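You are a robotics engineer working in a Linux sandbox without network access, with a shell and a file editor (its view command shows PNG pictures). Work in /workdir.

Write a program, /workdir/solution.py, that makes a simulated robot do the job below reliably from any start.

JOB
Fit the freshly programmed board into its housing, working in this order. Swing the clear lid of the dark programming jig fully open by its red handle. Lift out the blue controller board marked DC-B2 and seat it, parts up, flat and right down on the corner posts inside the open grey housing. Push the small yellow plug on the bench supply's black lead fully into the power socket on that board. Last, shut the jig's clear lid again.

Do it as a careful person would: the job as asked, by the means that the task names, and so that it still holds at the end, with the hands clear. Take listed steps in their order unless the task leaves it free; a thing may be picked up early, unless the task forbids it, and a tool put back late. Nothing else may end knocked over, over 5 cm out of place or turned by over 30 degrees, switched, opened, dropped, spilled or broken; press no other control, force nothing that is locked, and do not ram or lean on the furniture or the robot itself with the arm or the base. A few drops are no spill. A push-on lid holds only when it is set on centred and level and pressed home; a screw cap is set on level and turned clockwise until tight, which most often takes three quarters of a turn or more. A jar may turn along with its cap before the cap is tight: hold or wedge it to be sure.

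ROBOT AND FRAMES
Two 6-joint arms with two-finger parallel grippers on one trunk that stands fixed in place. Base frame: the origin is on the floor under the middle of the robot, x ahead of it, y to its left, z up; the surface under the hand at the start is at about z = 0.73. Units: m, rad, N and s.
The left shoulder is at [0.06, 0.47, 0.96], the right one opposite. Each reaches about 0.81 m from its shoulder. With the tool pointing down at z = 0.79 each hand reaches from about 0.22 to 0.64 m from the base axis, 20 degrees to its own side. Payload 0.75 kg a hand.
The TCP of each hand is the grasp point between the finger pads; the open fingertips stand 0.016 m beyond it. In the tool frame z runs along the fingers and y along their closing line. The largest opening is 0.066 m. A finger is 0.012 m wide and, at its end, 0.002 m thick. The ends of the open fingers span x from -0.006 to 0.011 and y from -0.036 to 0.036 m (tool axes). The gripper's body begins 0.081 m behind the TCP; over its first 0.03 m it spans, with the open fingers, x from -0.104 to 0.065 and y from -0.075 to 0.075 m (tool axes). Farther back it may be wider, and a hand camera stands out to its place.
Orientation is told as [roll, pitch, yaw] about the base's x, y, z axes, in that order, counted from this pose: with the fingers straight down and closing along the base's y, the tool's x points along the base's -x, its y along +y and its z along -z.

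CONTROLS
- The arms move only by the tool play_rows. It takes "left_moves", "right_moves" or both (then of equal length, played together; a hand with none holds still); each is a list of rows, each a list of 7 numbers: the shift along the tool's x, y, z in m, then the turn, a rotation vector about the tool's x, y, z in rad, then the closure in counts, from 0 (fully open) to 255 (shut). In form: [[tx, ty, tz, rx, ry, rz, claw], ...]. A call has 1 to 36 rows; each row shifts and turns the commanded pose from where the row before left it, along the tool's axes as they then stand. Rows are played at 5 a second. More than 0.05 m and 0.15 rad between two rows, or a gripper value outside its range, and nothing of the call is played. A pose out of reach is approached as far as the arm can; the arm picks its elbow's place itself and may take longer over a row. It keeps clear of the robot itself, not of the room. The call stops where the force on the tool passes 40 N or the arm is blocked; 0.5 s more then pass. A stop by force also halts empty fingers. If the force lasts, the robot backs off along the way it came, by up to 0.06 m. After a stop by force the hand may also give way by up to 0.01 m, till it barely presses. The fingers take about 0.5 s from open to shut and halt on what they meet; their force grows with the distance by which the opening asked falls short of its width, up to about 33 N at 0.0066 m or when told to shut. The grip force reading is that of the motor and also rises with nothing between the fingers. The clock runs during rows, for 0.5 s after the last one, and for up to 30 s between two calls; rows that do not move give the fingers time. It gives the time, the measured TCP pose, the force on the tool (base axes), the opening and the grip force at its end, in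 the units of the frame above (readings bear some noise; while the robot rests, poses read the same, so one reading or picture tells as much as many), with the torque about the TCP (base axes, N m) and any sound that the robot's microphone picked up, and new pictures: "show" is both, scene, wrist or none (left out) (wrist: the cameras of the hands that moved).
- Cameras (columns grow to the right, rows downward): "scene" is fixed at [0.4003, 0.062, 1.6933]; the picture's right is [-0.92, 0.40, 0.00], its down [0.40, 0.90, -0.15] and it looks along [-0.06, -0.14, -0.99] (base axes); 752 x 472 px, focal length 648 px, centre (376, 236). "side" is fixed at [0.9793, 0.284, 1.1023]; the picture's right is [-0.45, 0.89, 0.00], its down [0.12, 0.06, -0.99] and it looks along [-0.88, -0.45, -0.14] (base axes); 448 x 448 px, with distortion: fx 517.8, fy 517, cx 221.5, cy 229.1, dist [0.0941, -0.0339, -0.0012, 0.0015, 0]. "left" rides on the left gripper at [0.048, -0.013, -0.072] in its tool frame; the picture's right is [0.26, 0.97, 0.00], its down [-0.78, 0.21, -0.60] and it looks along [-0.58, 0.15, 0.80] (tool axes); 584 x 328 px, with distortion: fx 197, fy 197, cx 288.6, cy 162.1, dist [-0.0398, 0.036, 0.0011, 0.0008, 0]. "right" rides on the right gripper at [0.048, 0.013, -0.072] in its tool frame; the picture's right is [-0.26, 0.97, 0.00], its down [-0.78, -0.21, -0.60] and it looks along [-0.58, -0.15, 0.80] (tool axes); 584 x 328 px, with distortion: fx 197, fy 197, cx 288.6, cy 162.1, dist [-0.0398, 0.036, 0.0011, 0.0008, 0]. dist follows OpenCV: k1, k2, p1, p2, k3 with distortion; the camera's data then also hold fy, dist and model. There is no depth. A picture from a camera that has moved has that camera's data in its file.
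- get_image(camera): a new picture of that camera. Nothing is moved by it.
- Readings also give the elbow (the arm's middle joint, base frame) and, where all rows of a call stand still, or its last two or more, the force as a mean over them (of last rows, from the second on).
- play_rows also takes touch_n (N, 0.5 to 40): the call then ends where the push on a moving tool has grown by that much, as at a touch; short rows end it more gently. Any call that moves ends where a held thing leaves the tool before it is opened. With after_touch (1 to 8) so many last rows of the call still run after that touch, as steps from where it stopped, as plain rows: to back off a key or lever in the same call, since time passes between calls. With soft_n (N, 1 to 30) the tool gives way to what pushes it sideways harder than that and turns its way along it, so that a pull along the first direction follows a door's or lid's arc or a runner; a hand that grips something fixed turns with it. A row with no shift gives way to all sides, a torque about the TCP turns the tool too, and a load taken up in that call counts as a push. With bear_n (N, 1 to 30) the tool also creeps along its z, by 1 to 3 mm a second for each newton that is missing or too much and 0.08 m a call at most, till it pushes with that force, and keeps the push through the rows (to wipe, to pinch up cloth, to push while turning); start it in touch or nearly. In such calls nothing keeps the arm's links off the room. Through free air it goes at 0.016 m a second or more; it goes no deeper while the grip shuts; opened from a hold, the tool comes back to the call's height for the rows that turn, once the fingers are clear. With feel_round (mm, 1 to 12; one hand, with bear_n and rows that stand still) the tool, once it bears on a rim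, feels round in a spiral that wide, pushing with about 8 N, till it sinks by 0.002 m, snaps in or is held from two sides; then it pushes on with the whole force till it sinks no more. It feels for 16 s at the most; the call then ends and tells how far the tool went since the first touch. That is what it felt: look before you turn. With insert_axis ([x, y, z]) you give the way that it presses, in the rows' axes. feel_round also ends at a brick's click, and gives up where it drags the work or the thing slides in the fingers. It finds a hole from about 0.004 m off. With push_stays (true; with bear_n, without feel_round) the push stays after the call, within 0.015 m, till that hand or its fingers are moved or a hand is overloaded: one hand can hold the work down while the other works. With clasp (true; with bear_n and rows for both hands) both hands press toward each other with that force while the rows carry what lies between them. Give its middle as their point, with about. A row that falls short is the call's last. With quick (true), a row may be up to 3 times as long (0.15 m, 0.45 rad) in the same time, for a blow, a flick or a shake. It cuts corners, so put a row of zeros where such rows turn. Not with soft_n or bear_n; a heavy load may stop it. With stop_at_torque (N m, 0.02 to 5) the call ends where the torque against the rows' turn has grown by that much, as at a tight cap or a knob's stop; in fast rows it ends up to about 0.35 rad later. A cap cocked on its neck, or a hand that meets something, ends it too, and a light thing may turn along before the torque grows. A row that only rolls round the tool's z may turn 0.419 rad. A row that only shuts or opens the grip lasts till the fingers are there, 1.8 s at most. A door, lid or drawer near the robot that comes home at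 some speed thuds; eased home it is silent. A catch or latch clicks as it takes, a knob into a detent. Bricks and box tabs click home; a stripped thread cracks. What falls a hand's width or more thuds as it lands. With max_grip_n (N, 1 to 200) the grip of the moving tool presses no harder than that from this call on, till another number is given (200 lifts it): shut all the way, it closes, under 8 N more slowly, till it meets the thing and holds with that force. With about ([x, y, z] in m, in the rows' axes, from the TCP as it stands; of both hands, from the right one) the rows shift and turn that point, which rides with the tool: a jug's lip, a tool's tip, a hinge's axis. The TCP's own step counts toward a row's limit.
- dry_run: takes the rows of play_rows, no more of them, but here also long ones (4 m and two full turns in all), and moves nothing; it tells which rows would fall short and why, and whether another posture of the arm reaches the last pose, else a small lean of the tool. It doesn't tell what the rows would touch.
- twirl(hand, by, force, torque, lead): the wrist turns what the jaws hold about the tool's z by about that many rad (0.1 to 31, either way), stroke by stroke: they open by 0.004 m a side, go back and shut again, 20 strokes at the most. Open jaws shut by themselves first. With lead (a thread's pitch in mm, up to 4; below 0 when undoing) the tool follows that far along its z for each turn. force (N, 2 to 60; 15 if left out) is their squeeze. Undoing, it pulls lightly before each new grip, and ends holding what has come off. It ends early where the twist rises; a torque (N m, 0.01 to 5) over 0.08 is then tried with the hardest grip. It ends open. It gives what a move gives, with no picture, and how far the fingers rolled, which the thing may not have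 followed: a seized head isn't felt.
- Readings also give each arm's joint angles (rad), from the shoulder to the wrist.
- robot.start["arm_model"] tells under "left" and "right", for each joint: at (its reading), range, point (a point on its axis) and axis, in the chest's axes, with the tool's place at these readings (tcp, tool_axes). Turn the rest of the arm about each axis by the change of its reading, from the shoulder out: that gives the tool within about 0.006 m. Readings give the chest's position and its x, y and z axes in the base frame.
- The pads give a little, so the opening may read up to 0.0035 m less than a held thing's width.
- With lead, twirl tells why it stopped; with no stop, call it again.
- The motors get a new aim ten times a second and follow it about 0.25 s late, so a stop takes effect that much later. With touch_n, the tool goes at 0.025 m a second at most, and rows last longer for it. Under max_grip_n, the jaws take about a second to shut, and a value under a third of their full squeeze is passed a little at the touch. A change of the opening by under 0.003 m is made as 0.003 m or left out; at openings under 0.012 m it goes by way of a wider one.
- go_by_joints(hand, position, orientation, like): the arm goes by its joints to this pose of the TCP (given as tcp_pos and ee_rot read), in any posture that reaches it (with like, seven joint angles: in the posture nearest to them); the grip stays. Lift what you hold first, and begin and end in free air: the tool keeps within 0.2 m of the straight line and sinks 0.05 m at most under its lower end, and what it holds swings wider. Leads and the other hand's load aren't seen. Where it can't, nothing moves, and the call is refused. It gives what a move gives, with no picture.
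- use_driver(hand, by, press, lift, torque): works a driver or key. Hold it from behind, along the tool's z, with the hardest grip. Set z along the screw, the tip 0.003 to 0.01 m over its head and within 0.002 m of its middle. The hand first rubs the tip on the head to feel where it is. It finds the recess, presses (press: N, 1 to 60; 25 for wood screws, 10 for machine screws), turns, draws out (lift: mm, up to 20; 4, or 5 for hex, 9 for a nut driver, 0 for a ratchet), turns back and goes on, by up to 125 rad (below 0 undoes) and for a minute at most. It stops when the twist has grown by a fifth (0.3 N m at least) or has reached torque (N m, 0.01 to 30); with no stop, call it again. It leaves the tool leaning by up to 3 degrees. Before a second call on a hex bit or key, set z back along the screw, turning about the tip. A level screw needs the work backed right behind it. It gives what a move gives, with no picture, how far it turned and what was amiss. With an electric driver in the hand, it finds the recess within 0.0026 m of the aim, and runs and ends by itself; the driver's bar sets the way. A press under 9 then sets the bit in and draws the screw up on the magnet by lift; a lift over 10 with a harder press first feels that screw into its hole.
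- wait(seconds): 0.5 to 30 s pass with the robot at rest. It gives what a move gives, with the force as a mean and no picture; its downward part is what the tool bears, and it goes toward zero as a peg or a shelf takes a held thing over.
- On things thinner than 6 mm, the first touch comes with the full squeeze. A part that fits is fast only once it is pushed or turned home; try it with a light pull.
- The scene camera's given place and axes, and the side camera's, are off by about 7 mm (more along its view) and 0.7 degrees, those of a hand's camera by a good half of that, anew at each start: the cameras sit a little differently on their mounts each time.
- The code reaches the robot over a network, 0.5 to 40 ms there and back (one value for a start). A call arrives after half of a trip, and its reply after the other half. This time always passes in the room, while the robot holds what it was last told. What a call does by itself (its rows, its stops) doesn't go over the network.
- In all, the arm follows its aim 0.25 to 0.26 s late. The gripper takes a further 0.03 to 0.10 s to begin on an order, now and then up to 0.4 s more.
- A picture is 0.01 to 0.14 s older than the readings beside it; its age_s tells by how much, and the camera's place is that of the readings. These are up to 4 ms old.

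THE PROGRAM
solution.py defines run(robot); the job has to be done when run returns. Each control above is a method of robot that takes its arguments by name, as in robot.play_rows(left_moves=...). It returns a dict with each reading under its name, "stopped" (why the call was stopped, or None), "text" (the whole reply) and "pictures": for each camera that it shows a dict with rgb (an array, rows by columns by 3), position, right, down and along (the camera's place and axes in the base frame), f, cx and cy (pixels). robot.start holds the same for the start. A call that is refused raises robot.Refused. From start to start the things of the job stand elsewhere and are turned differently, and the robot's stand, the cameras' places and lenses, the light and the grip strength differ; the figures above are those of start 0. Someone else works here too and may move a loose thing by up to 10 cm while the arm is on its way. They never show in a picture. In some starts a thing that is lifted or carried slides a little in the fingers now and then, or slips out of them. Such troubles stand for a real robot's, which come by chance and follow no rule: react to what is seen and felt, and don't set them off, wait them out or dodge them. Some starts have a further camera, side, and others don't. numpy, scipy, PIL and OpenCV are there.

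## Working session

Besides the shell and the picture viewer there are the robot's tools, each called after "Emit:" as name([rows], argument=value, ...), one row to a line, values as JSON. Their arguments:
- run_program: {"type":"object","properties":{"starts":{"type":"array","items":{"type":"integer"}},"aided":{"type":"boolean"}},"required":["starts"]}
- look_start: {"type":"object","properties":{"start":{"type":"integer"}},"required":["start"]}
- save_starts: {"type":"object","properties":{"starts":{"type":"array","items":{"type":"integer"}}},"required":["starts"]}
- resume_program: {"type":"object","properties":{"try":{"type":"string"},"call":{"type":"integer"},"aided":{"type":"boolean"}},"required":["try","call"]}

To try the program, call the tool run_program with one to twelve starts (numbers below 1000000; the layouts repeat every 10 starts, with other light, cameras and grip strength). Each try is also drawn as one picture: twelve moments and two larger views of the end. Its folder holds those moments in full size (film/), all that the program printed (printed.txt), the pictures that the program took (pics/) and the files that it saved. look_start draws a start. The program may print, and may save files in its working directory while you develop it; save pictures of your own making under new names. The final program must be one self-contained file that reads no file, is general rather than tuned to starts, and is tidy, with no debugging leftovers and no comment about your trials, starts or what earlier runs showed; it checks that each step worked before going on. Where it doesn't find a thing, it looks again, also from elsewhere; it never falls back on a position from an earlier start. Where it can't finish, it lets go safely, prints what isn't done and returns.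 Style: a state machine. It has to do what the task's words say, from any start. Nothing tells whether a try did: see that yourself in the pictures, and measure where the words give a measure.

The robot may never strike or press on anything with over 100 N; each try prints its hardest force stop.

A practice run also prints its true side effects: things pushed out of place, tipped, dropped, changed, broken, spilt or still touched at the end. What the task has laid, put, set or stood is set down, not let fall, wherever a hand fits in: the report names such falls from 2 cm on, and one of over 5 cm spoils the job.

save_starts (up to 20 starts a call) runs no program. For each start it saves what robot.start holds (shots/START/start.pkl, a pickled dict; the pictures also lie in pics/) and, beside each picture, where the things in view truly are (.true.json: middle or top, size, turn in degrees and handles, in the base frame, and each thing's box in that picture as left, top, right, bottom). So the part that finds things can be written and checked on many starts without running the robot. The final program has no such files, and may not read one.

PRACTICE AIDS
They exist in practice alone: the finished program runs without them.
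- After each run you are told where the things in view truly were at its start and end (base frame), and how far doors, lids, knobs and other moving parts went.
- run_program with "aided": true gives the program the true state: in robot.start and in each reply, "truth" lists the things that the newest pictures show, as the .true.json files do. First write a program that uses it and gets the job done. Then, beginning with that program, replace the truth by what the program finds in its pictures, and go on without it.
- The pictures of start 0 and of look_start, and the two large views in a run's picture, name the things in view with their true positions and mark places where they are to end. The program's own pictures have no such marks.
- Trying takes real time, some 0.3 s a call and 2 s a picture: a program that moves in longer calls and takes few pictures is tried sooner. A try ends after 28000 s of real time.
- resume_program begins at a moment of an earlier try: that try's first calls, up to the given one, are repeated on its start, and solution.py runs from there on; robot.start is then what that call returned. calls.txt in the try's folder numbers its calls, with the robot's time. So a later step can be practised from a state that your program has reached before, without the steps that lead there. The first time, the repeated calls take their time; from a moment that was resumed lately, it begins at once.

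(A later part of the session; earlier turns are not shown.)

```bash
cd /workdir; ls; ls src dev; wc -l src/*; cat src/50_job.py
```

```text
__pycache__
dev
pics
runs
shots
solution.py
src
start0
view
dev:
__pycache__
build.sh
cfg.json
d.sh
draw.py
ev1.py
ev2.py
ev3.py
exp.py
fitk.py
fitk2.py
g1.py
g2.py
g3.py
g4.py
g5.py
g6.py
g7.py
h1.py
id.py
id2.py
j1.py
j2.py
jumps.py
ld.py
lib.py
lp.py
lp2.py
mont.py
ov.sh
p1.py
p2.py
p3.py
p4.py
p5.py
reach.py
replay.py
replay2.py
s.sh
small.pkl
src_023
src_028
src_old1
src_old2
src_old3
src_old4
sub.py
summ.py
tail.py
tw.py
vis.py
z.py
zoom.py

src:
10_geometry.py
20_vision.py
30_models.py
40_arm.py
50_job.py
   91 src/10_geometry.py
  281 src/20_vision.py
  204 src/30_models.py
  258 src/40_arm.py
  683 src/50_job.py
 1517 total
# ---------------------------------------------------------------- the bench

class Bench:
    """What is known of the things, and the looks and moves that all steps share."""

    # How far a thing may seem off its expected pose: shifts and turns along its own axes.
    AFAR = [0.02, 0.02, 0.008, 0.012, 0.012, 0.1]
    ROUGH = [0.02, 0.02, 0.02, 0.07, 0.07, 0.07]
    FINE = [0.01, 0.01, 0.004, 0.02, 0.02, 0.04]

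    def __init__(self, robot):
        self.robot = robot
        left, right = self.hands = Hand(robot, "left"), Hand(robot, "right")
        left.other, right.other = right, left
        self.jig = self.housing = self.board = self.plug = None
        self.lid, self.repeats, self.random = 0.0, 0, np.random.default_rng(0)
        self.shapes = {"shut jig": jig_shape(True), "jig": jig_shape(False), "handle": HandleShape(),
                       "loaded jig": jig_shape(False).add(board_shape(), NEST), "plug": PlugShape(),
                       "empty housing": housing_shape(True), "housing": housing_shape(False),
                       "board": board_shape(), "seated board": seated_shape()}

    def crowding(self, T, points, margin=0.006):
        """How deep these points of the tool come into the bench, the jig or the housing."""
        points = carry(T, points)
        depth = TABLE + margin - points[:, 2].min()
        lid = None if self.jig is None else lid_pose(self.jig, self.lid)
        for frame, boxes in ((self.jig, JIG_SOLIDS), (lid, LID_SOLIDS), (self.housing, WALLS)):
            if frame is not None:
                local, (low, high) = carry(inverse(frame), points)[:, None], np.moveaxis(boxes, 2, 0)
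                depth = max(depth, np.minimum(local - low, high - local).min(2).max() + margin)
        return max(depth, 0.0)

    def awkwardness(self, hand, poses, opening=0.026):
        points = np.vstack([GRIPPER_CLOUD, finger_cloud([opening])])
        return hand.chain.strain(poses) + 600 * max(self.crowding(T, points) for T in poses)

    def easiest(self, choices, trouble):
        """The best of (dislike, choice) pairs, with each one's trouble added; a repeated step varies its choice."""
        best, least = None, 60.0
        choices = [(dislike + self.random.uniform(0, self.repeats), choice) for dislike, choice in choices]
        for dislike, choice in sorted(choices, key=lambda pair: pair[0]):
            if dislike < least and (total := dislike + trouble(*choice)) < least:
                best, least = choice, total
        return best

    def travel(self, hand, T):
        """Goes to a pose, straight if that way is free, else over the things."""
        points = np.vstack([GRIPPER_CLOUD, finger_cloud([hand.opening])])
        allowed = max(self.crowding(end, points, 0.025) for end in (hand.pose, T))
        for height in TABLE + np.array([0, 0.16, 0.24, 0.33]):
            path = hand.line([[*end[:2, 3], max(height, end[2, 3])] for end in (hand.pose, T)] + [T], 0.03)
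            if max(self.crowding(step, points, 0.025) for step in path) <= allowed + 0.001:
                break
        return hand.follow(path)

    def park(self, *hands):
        for hand in hands:
            side = np.sign(hand.chain.shoulder[1])
            rest = tool([0.31, 0.36 * side, TABLE + 0.34], -25 * side, 0)
            for _ in range(3):
                if np.linalg.norm(hand.place - rest[:3, 3]) > 0.04:
                    self.travel(hand, rest)
            hand.grip(hand.WIDEST)

    def withdraw(self, hand, opening=0.026):
        """Lets go and draws the fingers back along themselves."""
        hand.relax()
        hand.grip(opening)
        back = unit(0.3 * UP - hand.pose[:3, 2])
        hand.follow([shifted(hand.pose, way * back) for way in (0.006, 0.014, 0.024, 0.036, 0.05, 0.07)])

    def overviews(self):
        """Pictures of the bench: the scene camera's first, then those of the empty hands from several places."""
        empty = [hand for hand in self.hands if not hand.holds]
        self.park(*empty)
        yield View(self.robot.get_image(camera="scene")["pictures"]["scene"])
        for hand in empty:
            side = np.sign(hand.chain.shoulder[1])
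            for x, y, heading in ((0.27, 0.28, 0), (0.42, 0.25, -10), (0.27, 0.08, 0), (0.42, 0.08, -30)):
                self.travel(hand, tool([x, y * side, TABLE + 0.34], heading * side, 10))
                yield hand.view()
            self.park(hand)

    def look_for(self, name, last, turns, least):
        """Looks over the bench for a thing that stands on it. Returns the view and the pose seen."""
        guess = level([0.45, 0, TABLE], 0) if last is None else last
        for view in self.overviews():
            spread = self.AFAR if view.pose[2, 3] > TABLE + 0.6 else self.ROUGH
            seen = find(view, self.shapes[name], guess, 0.35, turns, spread, least)
            if seen is not None:
                return view, seen
        return None, None

    def find_jig(self):
        """Finds the jig and the angle of its lid."""
        if self.jig is None:
            view, seen = self.look_for("shut jig", None, np.arange(0, 360, 7.5), 0.44)
        else:
            view, seen = self.look_for("jig", self.jig, np.arange(-45, 46, 7.5), 0.45)
        if seen is None:
            return False
        self.jig = level([*seen[:2, 3], TABLE], yaw_of(seen))
        angles = np.arange(0, LID_OPEN + 6.0)
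        best, redness = reddest(view, np.array([carry(lid_pose(seen, a), HANDLE + ARCH) for a in angles]))
        self.lid = 0.0 if angles[best] < 25 else min(angles[best], LID_OPEN)
        return redness > 0.15

    def find_housing(self, name):
        _, seen = self.look_for(name, self.housing, np.arange(0, 180, 7.5), 0.6)
        if seen is not None:
            like = yaw_of(self.jig if self.housing is None else self.housing)
            self.housing = level([*seen[:2, 3], TABLE], like + wrap(2 * (yaw_of(seen) - like)) / 2)
        return seen is not None

    def sight(self, hand, view, name, known, spread, reach=0.05, least=0.55):
        """Finds a level thing from near by and corrects the hand's pose by it."""
        seen = find(view, self.shapes[name], known, reach, (-14, -7, 0, 7, 14), spread, least)
        return None if seen is None else hand.agree(view, seen, known)


# ---------------------------------------------------------------- the job

class Job(Bench):
    """The state machine: each state is a method that returns the name of the next."""

    STEPS = ["open the jig's lid", "seat the board in the housing", "plug the supply lead in", "shut the jig's lid"]
    MOST_VISITS = 8
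    HOLD_DOWN = 8.0

    def __init__(self, robot):
        super().__init__(robot)
        self.done, self.visits = 0, Counter()
        self.hand = self.held = self.taken = self.pinched = self.plugged = self.pressed = None
        self.not_plugs, self.plug_views = [], []

    def run(self, state="start"):
        while state:
            self.repeats = max(self.visits[state] - 1, 0)
            self.visits[state] += 1
            if self.visits[state] > self.MOST_VISITS:
                state = "give_up"
            try:
                state = getattr(self, state)()
            except self.robot.Refused:
                state = None if state == "give_up" else "give_up"

    def start(self):
        for hand in self.hands:
            hand.calibrate(self.robot.start["pictures"][hand.name])
        return "survey"

    def survey(self):
        return "open_lid" if self.find_jig() and self.find_housing("empty housing") else "survey"

    # The lid

    def handle_grip(self, angle, side, lean):
        """The fingers lean along the handle's bar and partly turn with the lid.

        They lean more as the lid goes back: the friction of an arm that stretches far reads as a hard push.
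        """
        place = carry(lid_pose(self.jig, angle), HANDLE - 0.016 * side * EX)
        heading = yaw_of(self.jig) / DEG + 90 * (1 - side)
        return tool(place, heading, lean + 0.33 * max(angle - 47, 0), 0.6 * side * angle)

    def sight_handle(self, hand, reach):
        view, known = hand.view(), offset(lid_pose(self.jig, self.lid), HANDLE)
        steps = np.linspace(-reach, reach, 25)
        shifts = grid(steps, steps, [0]) @ view.pose[:3, :3].T
        best, _ = reddest(view, carry(known, ARCH) + shifts[:, None])
        seen, match = track([view], self.shapes["handle"], shifted(known, shifts[best]),
                            [0.01, 0.01, 0.01, 0.02, 0.02, 0.04], (12, 8, 6, 4, 3, 2))
        if match < 0.45:
            return False
        jig = offset(hand.agree(view, seen, known), -HANDLE) @ inverse(lid_pose(np.eye(4), self.lid))
        self.jig = level([*jig[:2, 3], TABLE], yaw_of(jig))
        return True

    def choose_handle_grip(self):
        """The hand, the end of the bar that it comes from and its lean, or None."""
        return self.easiest(
            [(0.04 * abs(lean - 52), (hand, side, lean))
             for hand in self.hands for side in (1, -1) for lean in range(16, 59, 3)],
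            lambda hand, *grip: hand.chain.strain([self.handle_grip(a, *grip) for a in (0, 20, 47, LID_OPEN)], 0.525))

    def grip_handle(self, hand, *grip):
        def back(away):
            T = self.handle_grip(self.lid, *grip)
            return shifted(T, away * unit(lid_pose(self.jig, self.lid)[:3, 2] - 2 * T[:3, 2]))

        self.travel(hand, back(0.1))
        hand.grip(0.034)
        for reach, away in ((0.05, 0.05), (0.025, 0.025), (0.012, 0.0)):
            if not self.sight_handle(hand, reach):
                return False
            hand.settle(back(away), 0.002 + 0.05 * away, 3)
        hand.grip(0)
        return hand.holds

    def hold_jig_down(self, hand, side):
        """The jig stands loose and its catch can lift it: shut fingers reach under the lid and press on its top.

        The hand has its camera on top, so that it sees the jig in the posture in which it goes in.
        """
        def touch(heading, lean, height, away=0.0):
            T = self.jig @ tool([0.025 * side, 0.065, JIG_TOP + height], heading, -lean)
            return offset(T, (0.001, 0, -0.015 - away))

        choice = self.easiest(
            [(0.1 * abs(lean - 57) + 0.02 * abs(turned - 25), (90 - side * turned, lean))
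             for turned in range(-40, 41, 5) for lean in (51, 54, 57, 60)],
            lambda *choice: self.awkwardness(hand, [touch(*choice, 0.005), touch(*choice, 0.07, 0.06)], 0))
        if choice is None:
            return True
        for height, away, spread in ((0.07, 0.06, self.ROUGH), (0.012, 0.045, self.FINE)):
            self.travel(hand, touch(*choice, height, away))
            jig = self.sight(hand, hand.view(), "shut jig" if self.lid == 0 else "jig", self.jig, spread, least=0.45)
            if jig is None:
                return False
            self.jig = jig
            hand.grip(0)
        if not hand.settle(touch(*choice, 0.007, 0.006), 0.002):
            self.withdraw(hand, 0)
            return False
        hand.move(touch(*choice, -0.004), 0.003, force=-1.0 * UP)
        self.pressed = hand.pose
        hand.press(self.pressed, self.HOLD_DOWN)
        return True

    def swing_lid(self, end, hand, side, lean):
        """Leads the handle along its arc, in short steps from wherever it has got to."""
        def bearing():
            _, y, z = carry(inverse(self.jig), hand.place) - HINGE
            return np.arctan2(z, y) / DEG

        def turned(angle):
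            motion = swing(carry(self.jig, HINGE), self.jig[:3, 0] * angle * DEG)
            return pose(self.handle_grip(self.lid + angle, side, lean)[:3, :3], carry(motion, hand.place))

        zero, way, start = bearing() - self.lid, np.sign(end - LID_OPEN / 2), hand.pose
        for force in np.arange(4, 21, 1.5):
            if way > 0 and self.lid < 4.5 and hand.holds:
                hand.follow([start], force * UP, fine=True)
                self.lid = bearing() - zero
        for _ in range(16):
            step = np.clip(way * (end - self.lid), 3, 16)
            along = unit(turned(way * (step + 1))[:3, 3] - turned(way * step)[:3, 3])
            unstopped = hand.follow([turned(way * a) for a in np.linspace(0, step, 2 + int(step / 2.1))[1:]], along)
            if not unstopped:
                lean = min(lean + 3, 58)
                if self.pressed is not None:
                    hand.other.press(self.pressed, self.HOLD_DOWN)
            before, self.lid = self.lid, bearing() - zero
            stalled = unstopped and way * (self.lid - before) < 1 and abs(end - self.lid) < 10
            if stalled or way * (self.lid - end) > 6 or not hand.holds:
                break

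    def open_lid(self):
        choice = self.choose_handle_grip()
        if choice is None:
            return "give_up"
        hand, side, _ = choice
        if not self.hold_jig_down(hand.other, side):
            return "check_open"
        if self.grip_handle(*choice):
            self.swing_lid(LID_OPEN, *choice)
        self.withdraw(hand, 0.034)
        self.withdraw(hand.other, 0)
        self.pressed = None
        return "check_open"

    def check_open(self):
        if not self.find_jig():
            return "check_open"
        if self.lid < LID_OPEN - 4:
            return "open_lid"
        self.done = max(self.done, 1)
        self.board = shifted(self.jig, UP * NEST)
        return "take_board" if self.find_housing("empty housing") else "give_up"

    def shut_lid(self):
        if not self.find_jig():
            return "shut_lid"
        choice = self.choose_handle_grip()
        if choice is None:
            return "give_up"
        hand = choice[0]
        hand.heard = ""
        if self.grip_handle(*choice):
            self.swing_lid(0, *choice)
        lowered, down = hand.holds and self.lid < 10, hand.pose
        for force in (4, 8, 12, 16, 20):
            if lowered and "click" not in hand.heard:
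                hand.press(down, force)
        self.withdraw(hand, 0.034)
        return "check_shut" if lowered else "shut_lid"

    def check_shut(self):
        if not self.find_jig():
            return "check_shut"
        if self.lid > 0:
            return "shut_lid"
        self.done = 4
        return "finish"

    # The board

    @staticmethod
    def socket_grip(board, heading, lean):
< truncated lines 388-446 >
...se(hand.pose) @ self.board
        hand.grip(0)
        if hand.holds:
            hand.move(shifted(hand.pose, UP * 0.03), 0.006)
        return "seat_board"

    def in_housing(self, board):
        return (abs(carry(inverse(self.seat()), board[:3, 3])) < 0.018).all()

    def watch_board(self, view):
        """Sees how the board sits in the fingers now, and marks what it hides."""
        expected = self.hand.pose @ self.held
        shape = self.shapes["seated board" if self.in_housing(expected) else "board"]
        for spread, reaches in (([0.001] * 3 + [0.03] * 3, (6, 4, 3, 2)),
                                ([0.005] * 3 + [0.2] * 3, (30, 20, 14, 10, 6, 4, 3, 2))):
            seen, match = track([view], shape, expected, spread, reaches)
            if match > 0.55:
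                self.held = inverse(self.hand.pose) @ seen
                view.cover(carry(seen, BOARD_CORNERS))
                return True
        return False

    def lookout(self, view, height):
        """The board's pose at a height over its seat that lets the camera see most of the housing."""
        def merit(board):
            T = board @ inverse(self.held)
            seen = self.shapes["empty housing"].visible(view, inverse(T @ self.hand.mount) @ self.housing)
            return len(seen) - 5000 * self.crowding(board, BOARD_CORNERS) - 10 * self.awkwardness(self.hand, [T])

        steps = np.array([-1, 0, 1]) * (height - 0.028) * 0.9
        return max((offset(self.seat(), step) for step in grid(steps, steps, [height])), key=merit)

    def seat_board(self):
        hand = self.hand
        if not hand.holds:
            self.withdraw(hand)
            return "find_board"
        if not self.watch_board(view := hand.view()):
            return "put_board_back"
        board, spread = hand.pose @ self.held, self.ROUGH
        high = max(board[2, 3], TABLE + SEAT + 0.05)
        for T in (board, self.lookout(view, 0.07)):
            if hand.holds:
                hand.move(shifted(T, UP * (high - T[2, 3])) @ inverse(self.held))
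        for height in (0.07, 0.045, 0.028, 0.011, 0.008):
            if hand.holds:
                board = self.lookout(view, height) if height > 0.03 else shifted(self.seat(), UP * height)
                hand.settle(board @ inverse(self.held), 0.0005 + 0.05 * height)
            if not hand.holds:
                return "seat_board"
            if not self.watch_board(view := hand.view()):
                return "put_board_back"
            seen = self.sight(hand, view, "empty housing", self.housing, spread, 0.01 + 0.6 * height,
                              0.6 if height > 0.02 else 0.45)
            if seen is None:
                return "refind_housing"
            self.housing, spread = seen, self.FINE
        hand.settle(shifted(self.seat(), UP * 0.008) @ inverse(self.held), 0.0008)
        hand.move(shifted(self.seat(), -UP * 0.002) @ inverse(self.held), 0.003, force=-0.5 * UP)
        self.withdraw(hand, 0.025)
        return "check_board" if self.plugged is None else "check_plug"

    def refind_housing(self):
        """Holds the board over the place that it came from, where it hides the housing least."""
        hand, above = self.hand, shifted(self.taken, UP * 0.03)
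        hand.move(shifted(hand.pose, UP * max(0.03, above[2, 3] - hand.place[2])))
        hand.move(pose(above[:3, :3], [*above[:2, 3], hand.place[2]]))
        return "seat_board" if not hand.holds or self.find_housing("empty housing") else "put_board_back"

    def put_back(self):
        """Sets what the hand holds down where it was taken from."""
        hand = self.hand
        if hand is not None and hand.holds:
            high = max(self.taken[2, 3] + 0.03, hand.place[2] + 0.03)
            for T in (hand.pose, self.taken):
                hand.move(shifted(T, UP * (high - T[2, 3])))
            hand.settle(shifted(self.taken, UP * 0.012), 0.002)
            hand.move(self.taken, 0.004, force=-0.5 * UP)
        if hand is not None:
            self.withdraw(hand)

    def put_board_back(self):
        self.put_back()
        return "find_board"

    def look_down(self, hand, heading):
        """A picture of the housing from above."""
        self.travel(hand, offset(tool(carry(self.housing, UP * 0.115), heading, 18), (0.035, 0, 0)))
        hand.grip(hand.WIDEST)
        return hand.view()

    def inspect_board(self, hand, view):
        """Finds housing and board in one picture. Returns how far the board's corners are off their seat."""
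        housing = self.sight(hand, view, "housing", self.housing, self.ROUGH)
        if housing is None:
            return None
        self.housing = housing
        board = find(view, self.shapes["seated board"], self.seat(), 0.03, (-10, 0, 10),
                     [0.01, 0.01, 0.006, 0.08, 0.08, 0.1], 0.5)
        if board is None:
            return None
        self.board = board
        return carry(inverse(self.seat()) @ board, BOARD_CORNERS) - BOARD_CORNERS

    @staticmethod
    def sits_home(offs):
        off = np.mean(offs, 0)
        return off[:, 2].max() < 0.003 and abs(off[:, :2]).max() < 0.004

    def check_board(self):
        hand = self.hand
        offs = [self.inspect_board(hand, self.look_down(hand, hand.heading + turned)) for turned in (0, 25)]
        offs = [off for off in offs if off is not None]
        if not offs:
            return "find_board"
        if not self.sits_home(offs):
            return "take_board"
        self.done = max(self.done, 2)
        return "find_plug"

    # The plug

    @staticmethod
    def plug_grip(plug, heading, lean):
        return offset(plug @ tool(np.zeros(3), heading, lean), (-0.002, 0, -0.008))

    def radial(self, hand, place):
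        x, y = (place - hand.chain.shoulder)[:2]
        return np.arctan2(y, x) / DEG

    def find_plug(self):
        def possible(spot):
            x, y, _ = carry(inverse(self.jig), spot)
            return (max(abs(x), abs(y)) > 0.112 and np.linalg.norm(spot - self.housing[:3, 3]) < 0.45
                    and all(np.linalg.norm(spot - other) > 0.02 for other in self.not_plugs))

        for view in self.overviews():
            spots = [spot for spot in yellow_spots(view, TABLE + 0.02) if possible(spot)]
            if spots:
                self.plug = level(min(spots, key=lambda spot: np.linalg.norm(spot - self.housing[:3, 3])), 0)
                self.plug_views = [(view, self.plug)]
                return "take_plug"
        self.not_plugs = []
        return "find_plug"

    def sight_plug(self, hand, view, reach, least):
        """Finds the standing plug from near by; a clear sight of it also corrects the hand's height."""
        starts = [self.plug] + [level(spot, 0) for spot in yellow_spots(view, self.plug[2, 3] - 0.002)
                                if np.linalg.norm(spot - self.plug[:3, 3]) < reach]
        seen, match = max((track([view], self.shapes["plug"], T, [0.02, 0.02, 0.002, 0.03, 0.03, 0.001],
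                                 (10, 6, 4, 3, 2)) for T in starts), key=lambda fit: fit[1])
        if match < least:
            return False
        rise = 0.4 * (match > 0.8) * (TABLE - FOOT[2] - seen[2, 3])
        hand.shift, view.pose = hand.shift + UP * rise, shifted(view.pose, UP * rise)
        self.plug = level(view.meet(view.pixels(seen[:3, 3] + UP * rise), TABLE - FOOT[2]), 0)
        return True

    def take_plug(self):
        place = self.plug[:3, 3]
        hand = min(self.hands, key=lambda hand: np.linalg.norm(place - hand.chain.shoulder))
        self.park(hand.other)
        radial, views = self.radial(hand, place), []
        self.sight(hand, self.look_down(hand, radial), "housing", self.housing, self.ROUGH)
        for away, turned, reach in ((0.11, 30, 0.13), (0.08, -35, 0.04)):
            hovers = [offset(tool(self.plug[:3, 3], radial + turned, lean), (0, 0, -away)) for lean in range(10, 46, 7)]
            self.travel(hand, min(hovers, key=lambda T: self.awkwardness(hand, [T], hand.WIDEST)))
            view = hand.view()
            if self.sight_plug(hand, view, reach, 0.5):
                views.append((view, self.plug))
        if not views:
            self.not_plugs.append(place)
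            return "find_plug"
        if np.linalg.norm(self.plug[:3, 3] - place) < 0.04:
            views += self.plug_views
        things = surroundings(views)

        def dislike(heading, lean):
            """Whatever stands in the fingers' way, the lead above all, may knock the plug over."""
            met = finger_depth(carry(inverse(self.plug_grip(np.eye(4), heading, lean)), things), 0.026)
            return 0.03 * np.clip(1 + met / 0.004, 0, 1).sum() + 0.002 * (lean - 10) ** 2 + 0.004 * abs(heading)

        choice = self.easiest(
            [(dislike(radial + turned, lean), (radial + turned, lean))
             for turned in range(-120, 121, 10) for lean in (5, 12, 18, 24, 30, 36)],
            lambda heading, lean: self.awkwardness(
                hand, [offset(self.plug_grip(self.plug, heading, lean), (0, 0, -away)) for away in (0, 0.06)]))
        if choice is None:
            return "give_up"
        hand.grip(0.026)
        for away in (0.075, 0.045, 0.022, 0.0):
            hand.settle(offset(self.plug_grip(self.plug, *choice), (0, 0, -away)), 0.001 + 0.05 * away)
            if away and not self.sight_plug(hand, hand.view(), 0.02 + away, 0.3):
                self.withdraw(hand, 0.026)
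                return "find_plug"
        self.hand, self.taken = hand, hand.pose
        self.held = offset(inverse(hand.pose) @ self.plug @ level(np.zeros(3), choice[0] * DEG), DRAWN_IN)
        self.held[1, 3] = 0
        self.pinched = self.held
        hand.grip(0)
        if hand.holds:
            hand.move(shifted(hand.pose, UP * 0.055), 0.01)
        return "aim_plug"

    def watch_plug(self, spread):
        """Sees where the socket is, and how the plug has slid or tipped in the fingers."""
        hand = self.hand
        view, expected = hand.view(), hand.pose @ self.held
        free = view.free.copy()
        view.cover(carry(expected, self.shapes["plug"].skin))
        seen = self.sight(hand, view, "seated board", self.seat(), spread, least=0.5)
        if seen is None:
            return False
        self.housing, view.free = shifted(seen, -UP * SEAT), free
        seen, match = track([view], self.shapes["plug"], hand.pose @ self.held,
                            [0.002, 0.001, 0.0005, 0.03, 0.06, 0.001], (12, 8, 6, 4, 3, 2), hand.pose @ self.pinched)
        if match > 0.3:
            self.held = inverse(hand.pose) @ seen
        return True

    def over_socket(self, height, heading):
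        return level(carry(self.seat(), SOCKET) - FOOT + UP * height, heading * DEG) @ inverse(self.held)

    def aim_plug(self):
        hand = self.hand
        if not hand.holds:
            self.withdraw(hand)
            return "find_plug"
        choice = self.easiest(
            [(0.004 * abs(heading - hand.heading) + 0.004 * abs(heading), (heading,))
             for heading in range(-130, 131, 10)],
            lambda heading: self.awkwardness(hand, [self.over_socket(height, heading) for height in (0, 0.035)]))
        if choice is None:
            return "give_up"
        for height in (0.035, 0.015, 0.008):
            hand.settle(self.over_socket(height, *choice), 0.0006 + 0.08 * height)
            if not hand.holds:
                return "aim_plug"
            if not self.watch_plug(self.ROUGH if height > 0.03 else self.FINE):
                return "refind_socket"
        if not hand.settle(self.over_socket(0.006, *choice), 0.0007):
            return "aim_plug"
        hand.heard = ""
        hand.move(self.over_socket(-0.005, *choice), 0.002, force=-0.5 * UP)
        return "feel_socket"

    def feel_socket(self):
        """The camera tells the line on which the plug's foot lies; the height of the touch tells where on it."""
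        hand = self.hand
        foot, socket = carry(hand.pose @ self.held, FOOT), carry(self.seat(), SOCKET)
        sight = foot - carry(hand.pose, hand.mount[:3, 3])
        slide = sight / sight[2] * np.clip(socket[2] + TOUCH_GAP - foot[2], -0.004, 0.004)
        self.held = self.pinched = shifted(self.held, slide @ hand.pose[:3, :3])
        if "snap" in hand.heard or np.linalg.norm((foot + slide - socket)[:2]) < 0.002 + 0.0005 * self.repeats:
            return "push_plug"
        hand.move(shifted(hand.pose, UP * 0.02), 0.005)
        return "aim_plug"

    def refind_socket(self):
        hand, above = self.hand, shifted(self.taken, UP * 0.06)
        hand.move(shifted(hand.pose, UP * max(0, above[2, 3] - hand.place[2])))
        hand.move(above)
        return "aim_plug" if not hand.holds or self.find_housing("housing") else "give_up"

    def push_plug(self):
        """Pushes harder and harder till the plug snaps in, steering against any drift of the loose housing."""
        hand, touch, steer = self.hand, self.hand.pose, np.zeros(3)
        outward = unit((hand.place - hand.chain.shoulder) * [1, 1, 0])
        for force in np.arange(4, min(14 + 4 * self.visits["push_plug"], 27), 2.0):
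            if "snap" in hand.heard or not hand.holds or np.linalg.norm(hand.place - touch[:3, 3]) > 0.007:
                break
            steer -= 500 * (hand.place - touch[:3, 3]) * [1, 1, 0]
            if not hand.follow([shifted(touch, -0.001 * UP)] * 2, force * (0.1 * outward - UP) + steer):
                break
        hand.relax()
        if "snap" in hand.heard:
            self.plugged = inverse(self.seat()) @ touch
            self.withdraw(hand, 0.026)
            return "check_plug"
        hand.move(shifted(hand.pose, UP * 0.02), 0.005)
        return "aim_plug"

    def check_plug(self):
        """The plug has to stand in the socket, and the board still has to lie right down."""
        hand, offs, gaps = self.hand, [], []
        for turned in (0, 30):
            view = self.look_down(hand, self.radial(hand, self.housing[:3, 3]) - turned)
            if (off := self.inspect_board(hand, view)) is not None:
                home = offset(self.board, SOCKET - FOOT)
                seen, match = track([view], self.shapes["plug"], home, [0.004, 0.004, 0.002, 0.1, 0.1, 0.001])
                offs.append(off)
                gaps.append(np.linalg.norm(seen[:3, 3] - home[:3, 3]) if match > 0.4 else 1.0)
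        if not offs:
            return "check_plug" if self.find_housing("housing") else "give_up"
        if min(gaps) > 0.005:
            self.plugged = None
            return "find_plug"
        if not self.sits_home(offs):
            return "take_board"
        self.done = 3
        return "shut_lid"

    # The end

    def give_up(self):
        print("Not done:", "; ".join(self.STEPS[self.done:]))
        self.put_back()
        return "finish"

    def finish(self):
        self.park(*self.hands)
        return None


def run(robot):
    Job(robot).run()
```

```bash
cd /workdir; sed -n 262,325p src/50_job.py; cat src/40_arm.py
```

```text
        hand, side, _ = choice
        if not self.hold_jig_down(hand.other, side):
            return "check_open"
        if self.grip_handle(*choice):
            self.swing_lid(LID_OPEN, *choice)
        self.withdraw(hand, 0.034)
        self.withdraw(hand.other, 0)
        self.pressed = None
        return "check_open"

    def check_open(self):
        if not self.find_jig():
            return "check_open"
        if self.lid < LID_OPEN - 4:
            return "open_lid"
        self.done = max(self.done, 1)
        self.board = shifted(self.jig, UP * NEST)
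        return "take_board" if self.find_housing("empty housing") else "give_up"

    def shut_lid(self):
        if not self.find_jig():
            return "shut_lid"
        choice = self.choose_handle_grip()
        if choice is None:
            return "give_up"
        hand = choice[0]
        hand.heard = ""
        if self.grip_handle(*choice):
            self.swing_lid(0, *choice)
        lowered, down = hand.holds and self.lid < 10, hand.pose
        for force in (4, 8, 12, 16, 20):
            if lowered and "click" not in hand.heard:
                hand.press(down, force)
        self.withdraw(hand, 0.034)
        return "check_shut" if lowered else "shut_lid"

    def check_shut(self):
        if not self.find_jig():
            return "check_shut"
        if self.lid > 0:
            return "shut_lid"
        self.done = 4
        return "finish"

    # The board

    @staticmethod
    def socket_grip(board, heading, lean):
        """The board is wider than the gripper opens, so it is taken by its socket."""
        sin, cos = np.sin(lean * DEG), np.cos(lean * DEG)
        back = (0.0035 * cos - 0.0125 * sin) * turn(UP * heading * DEG)[:, 0]
        return board @ tool(SOCKET * [1, 1, 0] + back + UP * (0.016 * cos + 0.008 * sin + 0.0015), heading, lean)

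    def seat(self, turned=False):
        return self.housing @ level(UP * SEAT, np.pi * turned)

    def find_board(self):
        """Looks for a board that is not where it was expected."""
        if not self.find_jig():
            return "find_board"
        for view in self.overviews():
            for height in (0.002, RIM, NEST - 0.008):
                guess = level([*self.housing[:2, 3], TABLE + height], yaw_of(self.housing))
                seen = find(view, self.shapes["board"], guess, 0.3, np.arange(0, 360, 10),

# ---------------------------------------------------------------- the arms

class Chain:
    """The kinematics of one arm."""

    def __init__(self, start, name):
        model = start["arm_model"][name]
        chest = pose(square(np.array(start["chest axes"]).T), start["chest position"])
        self.used = [0, 1, 3, 4, 5, 6]
        self.zero = np.array(model["at"])[self.used]
        self.limits = np.array(model["range"])[self.used]
        self.points = carry(chest, np.array(model["point"])[self.used])
        self.axes = unit(np.array(model["axis"])[self.used]) @ chest[:3, :3].T
        self.tip = chest @ pose(square(np.array(model["tool_axes"]).T), model["tcp"])
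        self.shoulder = self.points[1]

    def forward(self, q):
        """The tool's pose and its Jacobian."""
        T, points, axes = np.eye(4), [], []
        for point, axis, R in zip(self.points, self.axes, turn(self.axes * (q - self.zero)[:, None])):
            points.append(carry(T, point))
            axes.append(T[:3, :3] @ axis)
            T = T @ pose(R, point - R @ point)
        T = T @ self.tip
        return T, np.vstack([np.cross(axes, T[:3, 3] - np.array(points)).T, np.array(axes).T])

    def solve(self, T, q):
        """Joint angles near q for a pose, and by how much they miss it."""
        scale = np.array([1, 1, 1, 0.2, 0.2, 0.2])
        for _ in range(60):
            now, J = self.forward(q)
            miss = scale * np.r_[T[:3, 3] - now[:3, 3], turn_vector(T[:3, :3] @ now[:3, :3].T)]
            if np.linalg.norm(miss) < 3e-5:
                break
            J = J * scale[:, None]
            step = np.linalg.solve(J.T @ J + 2e-5 * np.eye(6), J.T @ miss)
            q = q + step * min(1, 0.3 / max(abs(step).max(), 1e-9))
            q[:3] = np.clip(q[:3], *self.limits[:3].T)
        return q, np.linalg.norm(miss)

    def posture(self, T):
        """The same for the one posture in which the wrist is bent the way that it is at the start."""
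        q, miss = self.solve(T, self.zero)
        if wrap(q[4]) < 0:
            q = np.r_[q[:3], q[3] + np.pi, -q[4], q[5] + np.pi]
        return wrap(q), miss

    def strain(self, poses, reach=0.56):
        """0 for poses that the arm holds at ease; it grows near the ends of its reach and ranges."""
        worst = 0.0
        for T in poses:
            q, miss = self.posture(T)
            stretch = np.linalg.norm(T[:3, 3] - 0.2 * T[:3, 2] - self.shoulder)
            room = np.minimum(q - self.limits[:, 0], self.limits[:, 1] - q).min()
            worst = max(worst, 1000 * miss + max(0, (stretch - reach) / 0.02) ** 2
                        + max(0, (0.25 - room) / 0.1) ** 2 + max(0, (0.5 - q[4]) / 0.15) ** 2)
        return worst


class Hand:
    """One arm with its gripper and camera.

    Poses are true ones: what the camera has shown of the readings' error is allowed for. The
    joints are soft and stick, so each is led by its friction band and by the load it is to bear.
    """

    # Small rolls make the robot solve for its joints anew, which it skips for a pose that is nearly met.
    NUDGES = (0.03, -0.03, 0.03, -0.03, 0.014, -0.014, 0.014, 0)
    STIFFNESS = np.array([50.0, 130.0, 230.0, 10.4, 37.0, 10.4])
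    WIDEST = 0.066

    def __init__(self, robot, name):
        self.robot, self.name, self.reply, self.other = robot, name, robot.start, None
        self.chain = Chain(robot.start, name)
        self.command, self.claw = self.read, 0
        self.friction = np.array([[0, -9, 2, 0, -3, 0], [2, 20, 4.5, 0.5, 1, 0.5]], float).T * 1e-3
        self.doubt = np.array([np.diag([0.005, 0.0005 + 0.1 * band]) ** 2 for band in self.friction[:, 1]])
        self.twist, self.shift, self.heard = np.eye(3), np.zeros(3), ""
        self.mount, self.mount_match = None, 0.0

    @property
    def read(self):
        R = Rotation.from_euler("xyz", self.reply[self.name + "_ee_rot"]).as_matrix()
        return pose(R @ np.diag([-1.0, 1.0, -1.0]), self.reply[self.name + "_tcp_pos"])

    @property
    def pose(self):
        return pose(self.twist @ self.read[:3, :3], self.read[:3, 3] + self.shift)

    @property
    def place(self):
        return self.pose[:3, 3]

    @property
    def heading(self):
        return np.arctan2(-self.pose[0, 1], self.pose[1, 1]) / DEG

    @property
    def joints(self):
        return self.chain.solve(self.read, np.array(self.reply[self.name + "_joint angles"])[self.chain.used])[0]

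    @property
    def opening(self):
        return self.reply[self.name + "_width"]

    @property
    def holds(self):
        return self.claw == 255 and self.opening > 0.004

    def as_read(self, T):
        return pose(self.twist.T @ T[:3, :3], T[:3, 3] - self.shift)

    def near(self, T, within):
        miss = inverse(self.pose) @ T
        return np.linalg.norm(miss[:3, 3]) < within and np.linalg.norm(turn_vector(miss[:3, :3])) < 12 * within

    def call(self, control, **arguments):
        """After a stop, the commanded poses of both hands are the measured ones."""
        reply = control(**arguments)
        self.heard += str(reply.get("heard", ""))
        for hand in (self, self.other):
            hand.reply = reply
            if reply["stopped"]:
                hand.command = hand.read

    def play(self, commands):
        """Sends these commanded poses as rows. Returns False if the call was stopped."""
        path = [self.command]
        for T in commands:
            path += between(path[-1], T, 0.048, 0.145)
        for first in range(1, len(path), 36):
            steps = [inverse(A) @ B for A, B in zip(path[first - 1:], path[first:first + 36])]
            rows = [[*map(float, D[:3, 3]), *map(float, turn_vector(D[:3, :3])), self.claw] for D in steps]
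            self.call(self.robot.play_rows, **{self.name + "_moves": rows})
            if self.reply["stopped"]:
                return False
            if "out of reach" in self.reply["text"]:
                self.command_where_it_stands()
                return False
            self.command = path[first + len(rows) - 1]
        return True

    def command_where_it_stands(self):
        """Makes the commanded pose a known one again after a row has fallen short."""
        self.command = self.read
        with suppress(self.robot.Refused):
            self.call(self.robot.go_by_joints, hand=self.name, position=self.reply[self.name + "_tcp_pos"],
                      orientation=self.reply[self.name + "_ee_rot"], like=self.reply[self.name + "_joint angles"])

    def follow(self, poses, force=None, fine=False):
        """Goes through the poses: in free air, or against something with a force."""
        q = first = self.joints
        rest, way = q.copy(), np.zeros(6)
        aim = self.chain.solve(self.command, q)[0]
        sag, band = self.friction.T
        aims = []
        for T in poses:
            q = self.chain.solve(self.as_read(T), q)[0]
            load = 0 if force is None else self.chain.forward(q)[1][:3].T @ force / self.STIFFNESS
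            moves = (abs(q - rest) > 0.0004) | (force is not None)
            way = np.where(moves, np.clip((q - rest + load) / 0.0004, -1, 1), way)
            if not aims:
                aims.append(np.where(moves, rest + sag + load + 0.8 * way * band, aim))
            aim = np.where(moves, q + sag + load + way * band, aim)
            rest = np.where(moves, q, rest)
            aims.append(aim)
        aims += [aim + [0, 0, 0, 0, 0, roll] for roll in (self.NUDGES if fine else [0])]
        done = self.play([self.chain.forward(c)[0] for c in aims + [aim]])
        if done and force is None:
            self.learn(aim - self.joints, way, abs(self.joints - first).max(), 0.0012 if fine else 0.005)
        return done

    def learn(self, lags, ways, travel, noise):
        """A Kalman step on each joint's sag and friction band, from how far it stayed behind its aim."""
        for friction, doubt, lag, way in zip(self.friction, self.doubt, lags, ways):
            doubt[0, 0] += (0.0005 + 0.01 * travel) ** 2
            if way:
                h = np.array([1, way])
                gain = doubt @ h / (h @ doubt @ h + (noise + 0.005 * travel) ** 2)
                friction += gain * np.clip(lag - h @ friction, -0.015, 0.015)
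                doubt -= np.outer(gain, h @ doubt)
        self.friction = np.clip(self.friction, [-0.04, 0], [0.04, 0.03])

    def line(self, places, step):
        """Poses from here through these places to a last pose.

        The tool turns as if the joints turned evenly, so the wrist never has to straighten.
        """
        corners = np.array([self.place, *places[:-1], places[-1][:3, 3]])
        first, last = self.joints, self.chain.posture(self.as_read(places[-1]))[0]
        along = np.r_[0, np.cumsum(np.linalg.norm(np.diff(corners, axis=0), axis=1) + 1e-9)]
        count = int(max(along[-1] / step, abs(last - first).max() / 0.12)) + 1
        return [pose(self.twist @ self.chain.forward(first + share * (last - first))[0][:3, :3],
                     [np.interp(share * along[-1], along, axis) for axis in corners.T])
                for share in np.arange(1, count + 1) / count]

    def move(self, T, step=0.02, **options):
        return self.follow(self.line([T], step), **options)

    def settle(self, T, within, tries=4):
        """Moves until the hand is that near to the pose. Returns False if it stays well off."""
        for _ in range(tries):
            if not self.near(T, within):
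                self.move(T, 0.015, fine=True)
        return self.near(T, within + 0.004)

    def press(self, T, force):
        return self.follow([T] * 2, -force * UP)

    def relax(self):
        """Takes the load off the joints where the hand stands."""
        self.play([self.chain.forward(self.joints + self.friction[:, 0])[0]] * 2)

    def grip(self, opening):
        claw = int(round(255 * (1 - opening / self.WIDEST)))
        if claw != self.claw:
            self.claw = claw
            self.play([self.command] * 5)

    def calibrate(self, picture):
        """Finds the camera's place on the hand from where it sees the fingertips."""
        view = View(picture)
        given = inverse(self.read) @ view.pose
        view.pose = np.eye(4)
        for reach in (20, 30, 12):
            M, match = track([view], finger_shape(self.opening), inverse(given), [0.005] * 3 + [0.004] * 3,
                             (reach, 14, 10, 6, 4, 3, 2))
            if self.mount is None or match > self.mount_match:
                self.mount, self.mount_match = inverse(M), match

    def view(self):
        picture = self.robot.get_image(camera=self.name)["pictures"][self.name]
        if self.mount_match < 0.8 and self.opening > 0.06:
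            self.calibrate(picture)
        view = View(picture)
        view.pose = self.pose @ self.mount
        for hull in finger_hulls(self.opening):
            view.cover(carry(self.pose, hull))
        return view

    def agree(self, view, seen, known):
        """Corrects the hand's pose, and with it the view's, by a thing whose pose is known.

        What is too much for an error of the hand is the thing's own move: returns its pose.
        """
        R = square(known[:3, :3] @ seen[:3, :3].T)
        if abs(yaw_of(R @ self.twist)) > 8 * DEG:
            R = turn(-UP * yaw_of(R)) @ R
        place = self.place + R @ (seen[:3, 3] - self.place)
        error = known[:3, 3] - place
        if np.linalg.norm((self.shift + error)[:2]) > 0.03:
            error[:2] = 0
        self.twist, self.shift = R @ self.twist, self.shift + error
        view.pose = self.pose @ self.mount
        return pose(R @ seen[:3, :3], place + error)
```

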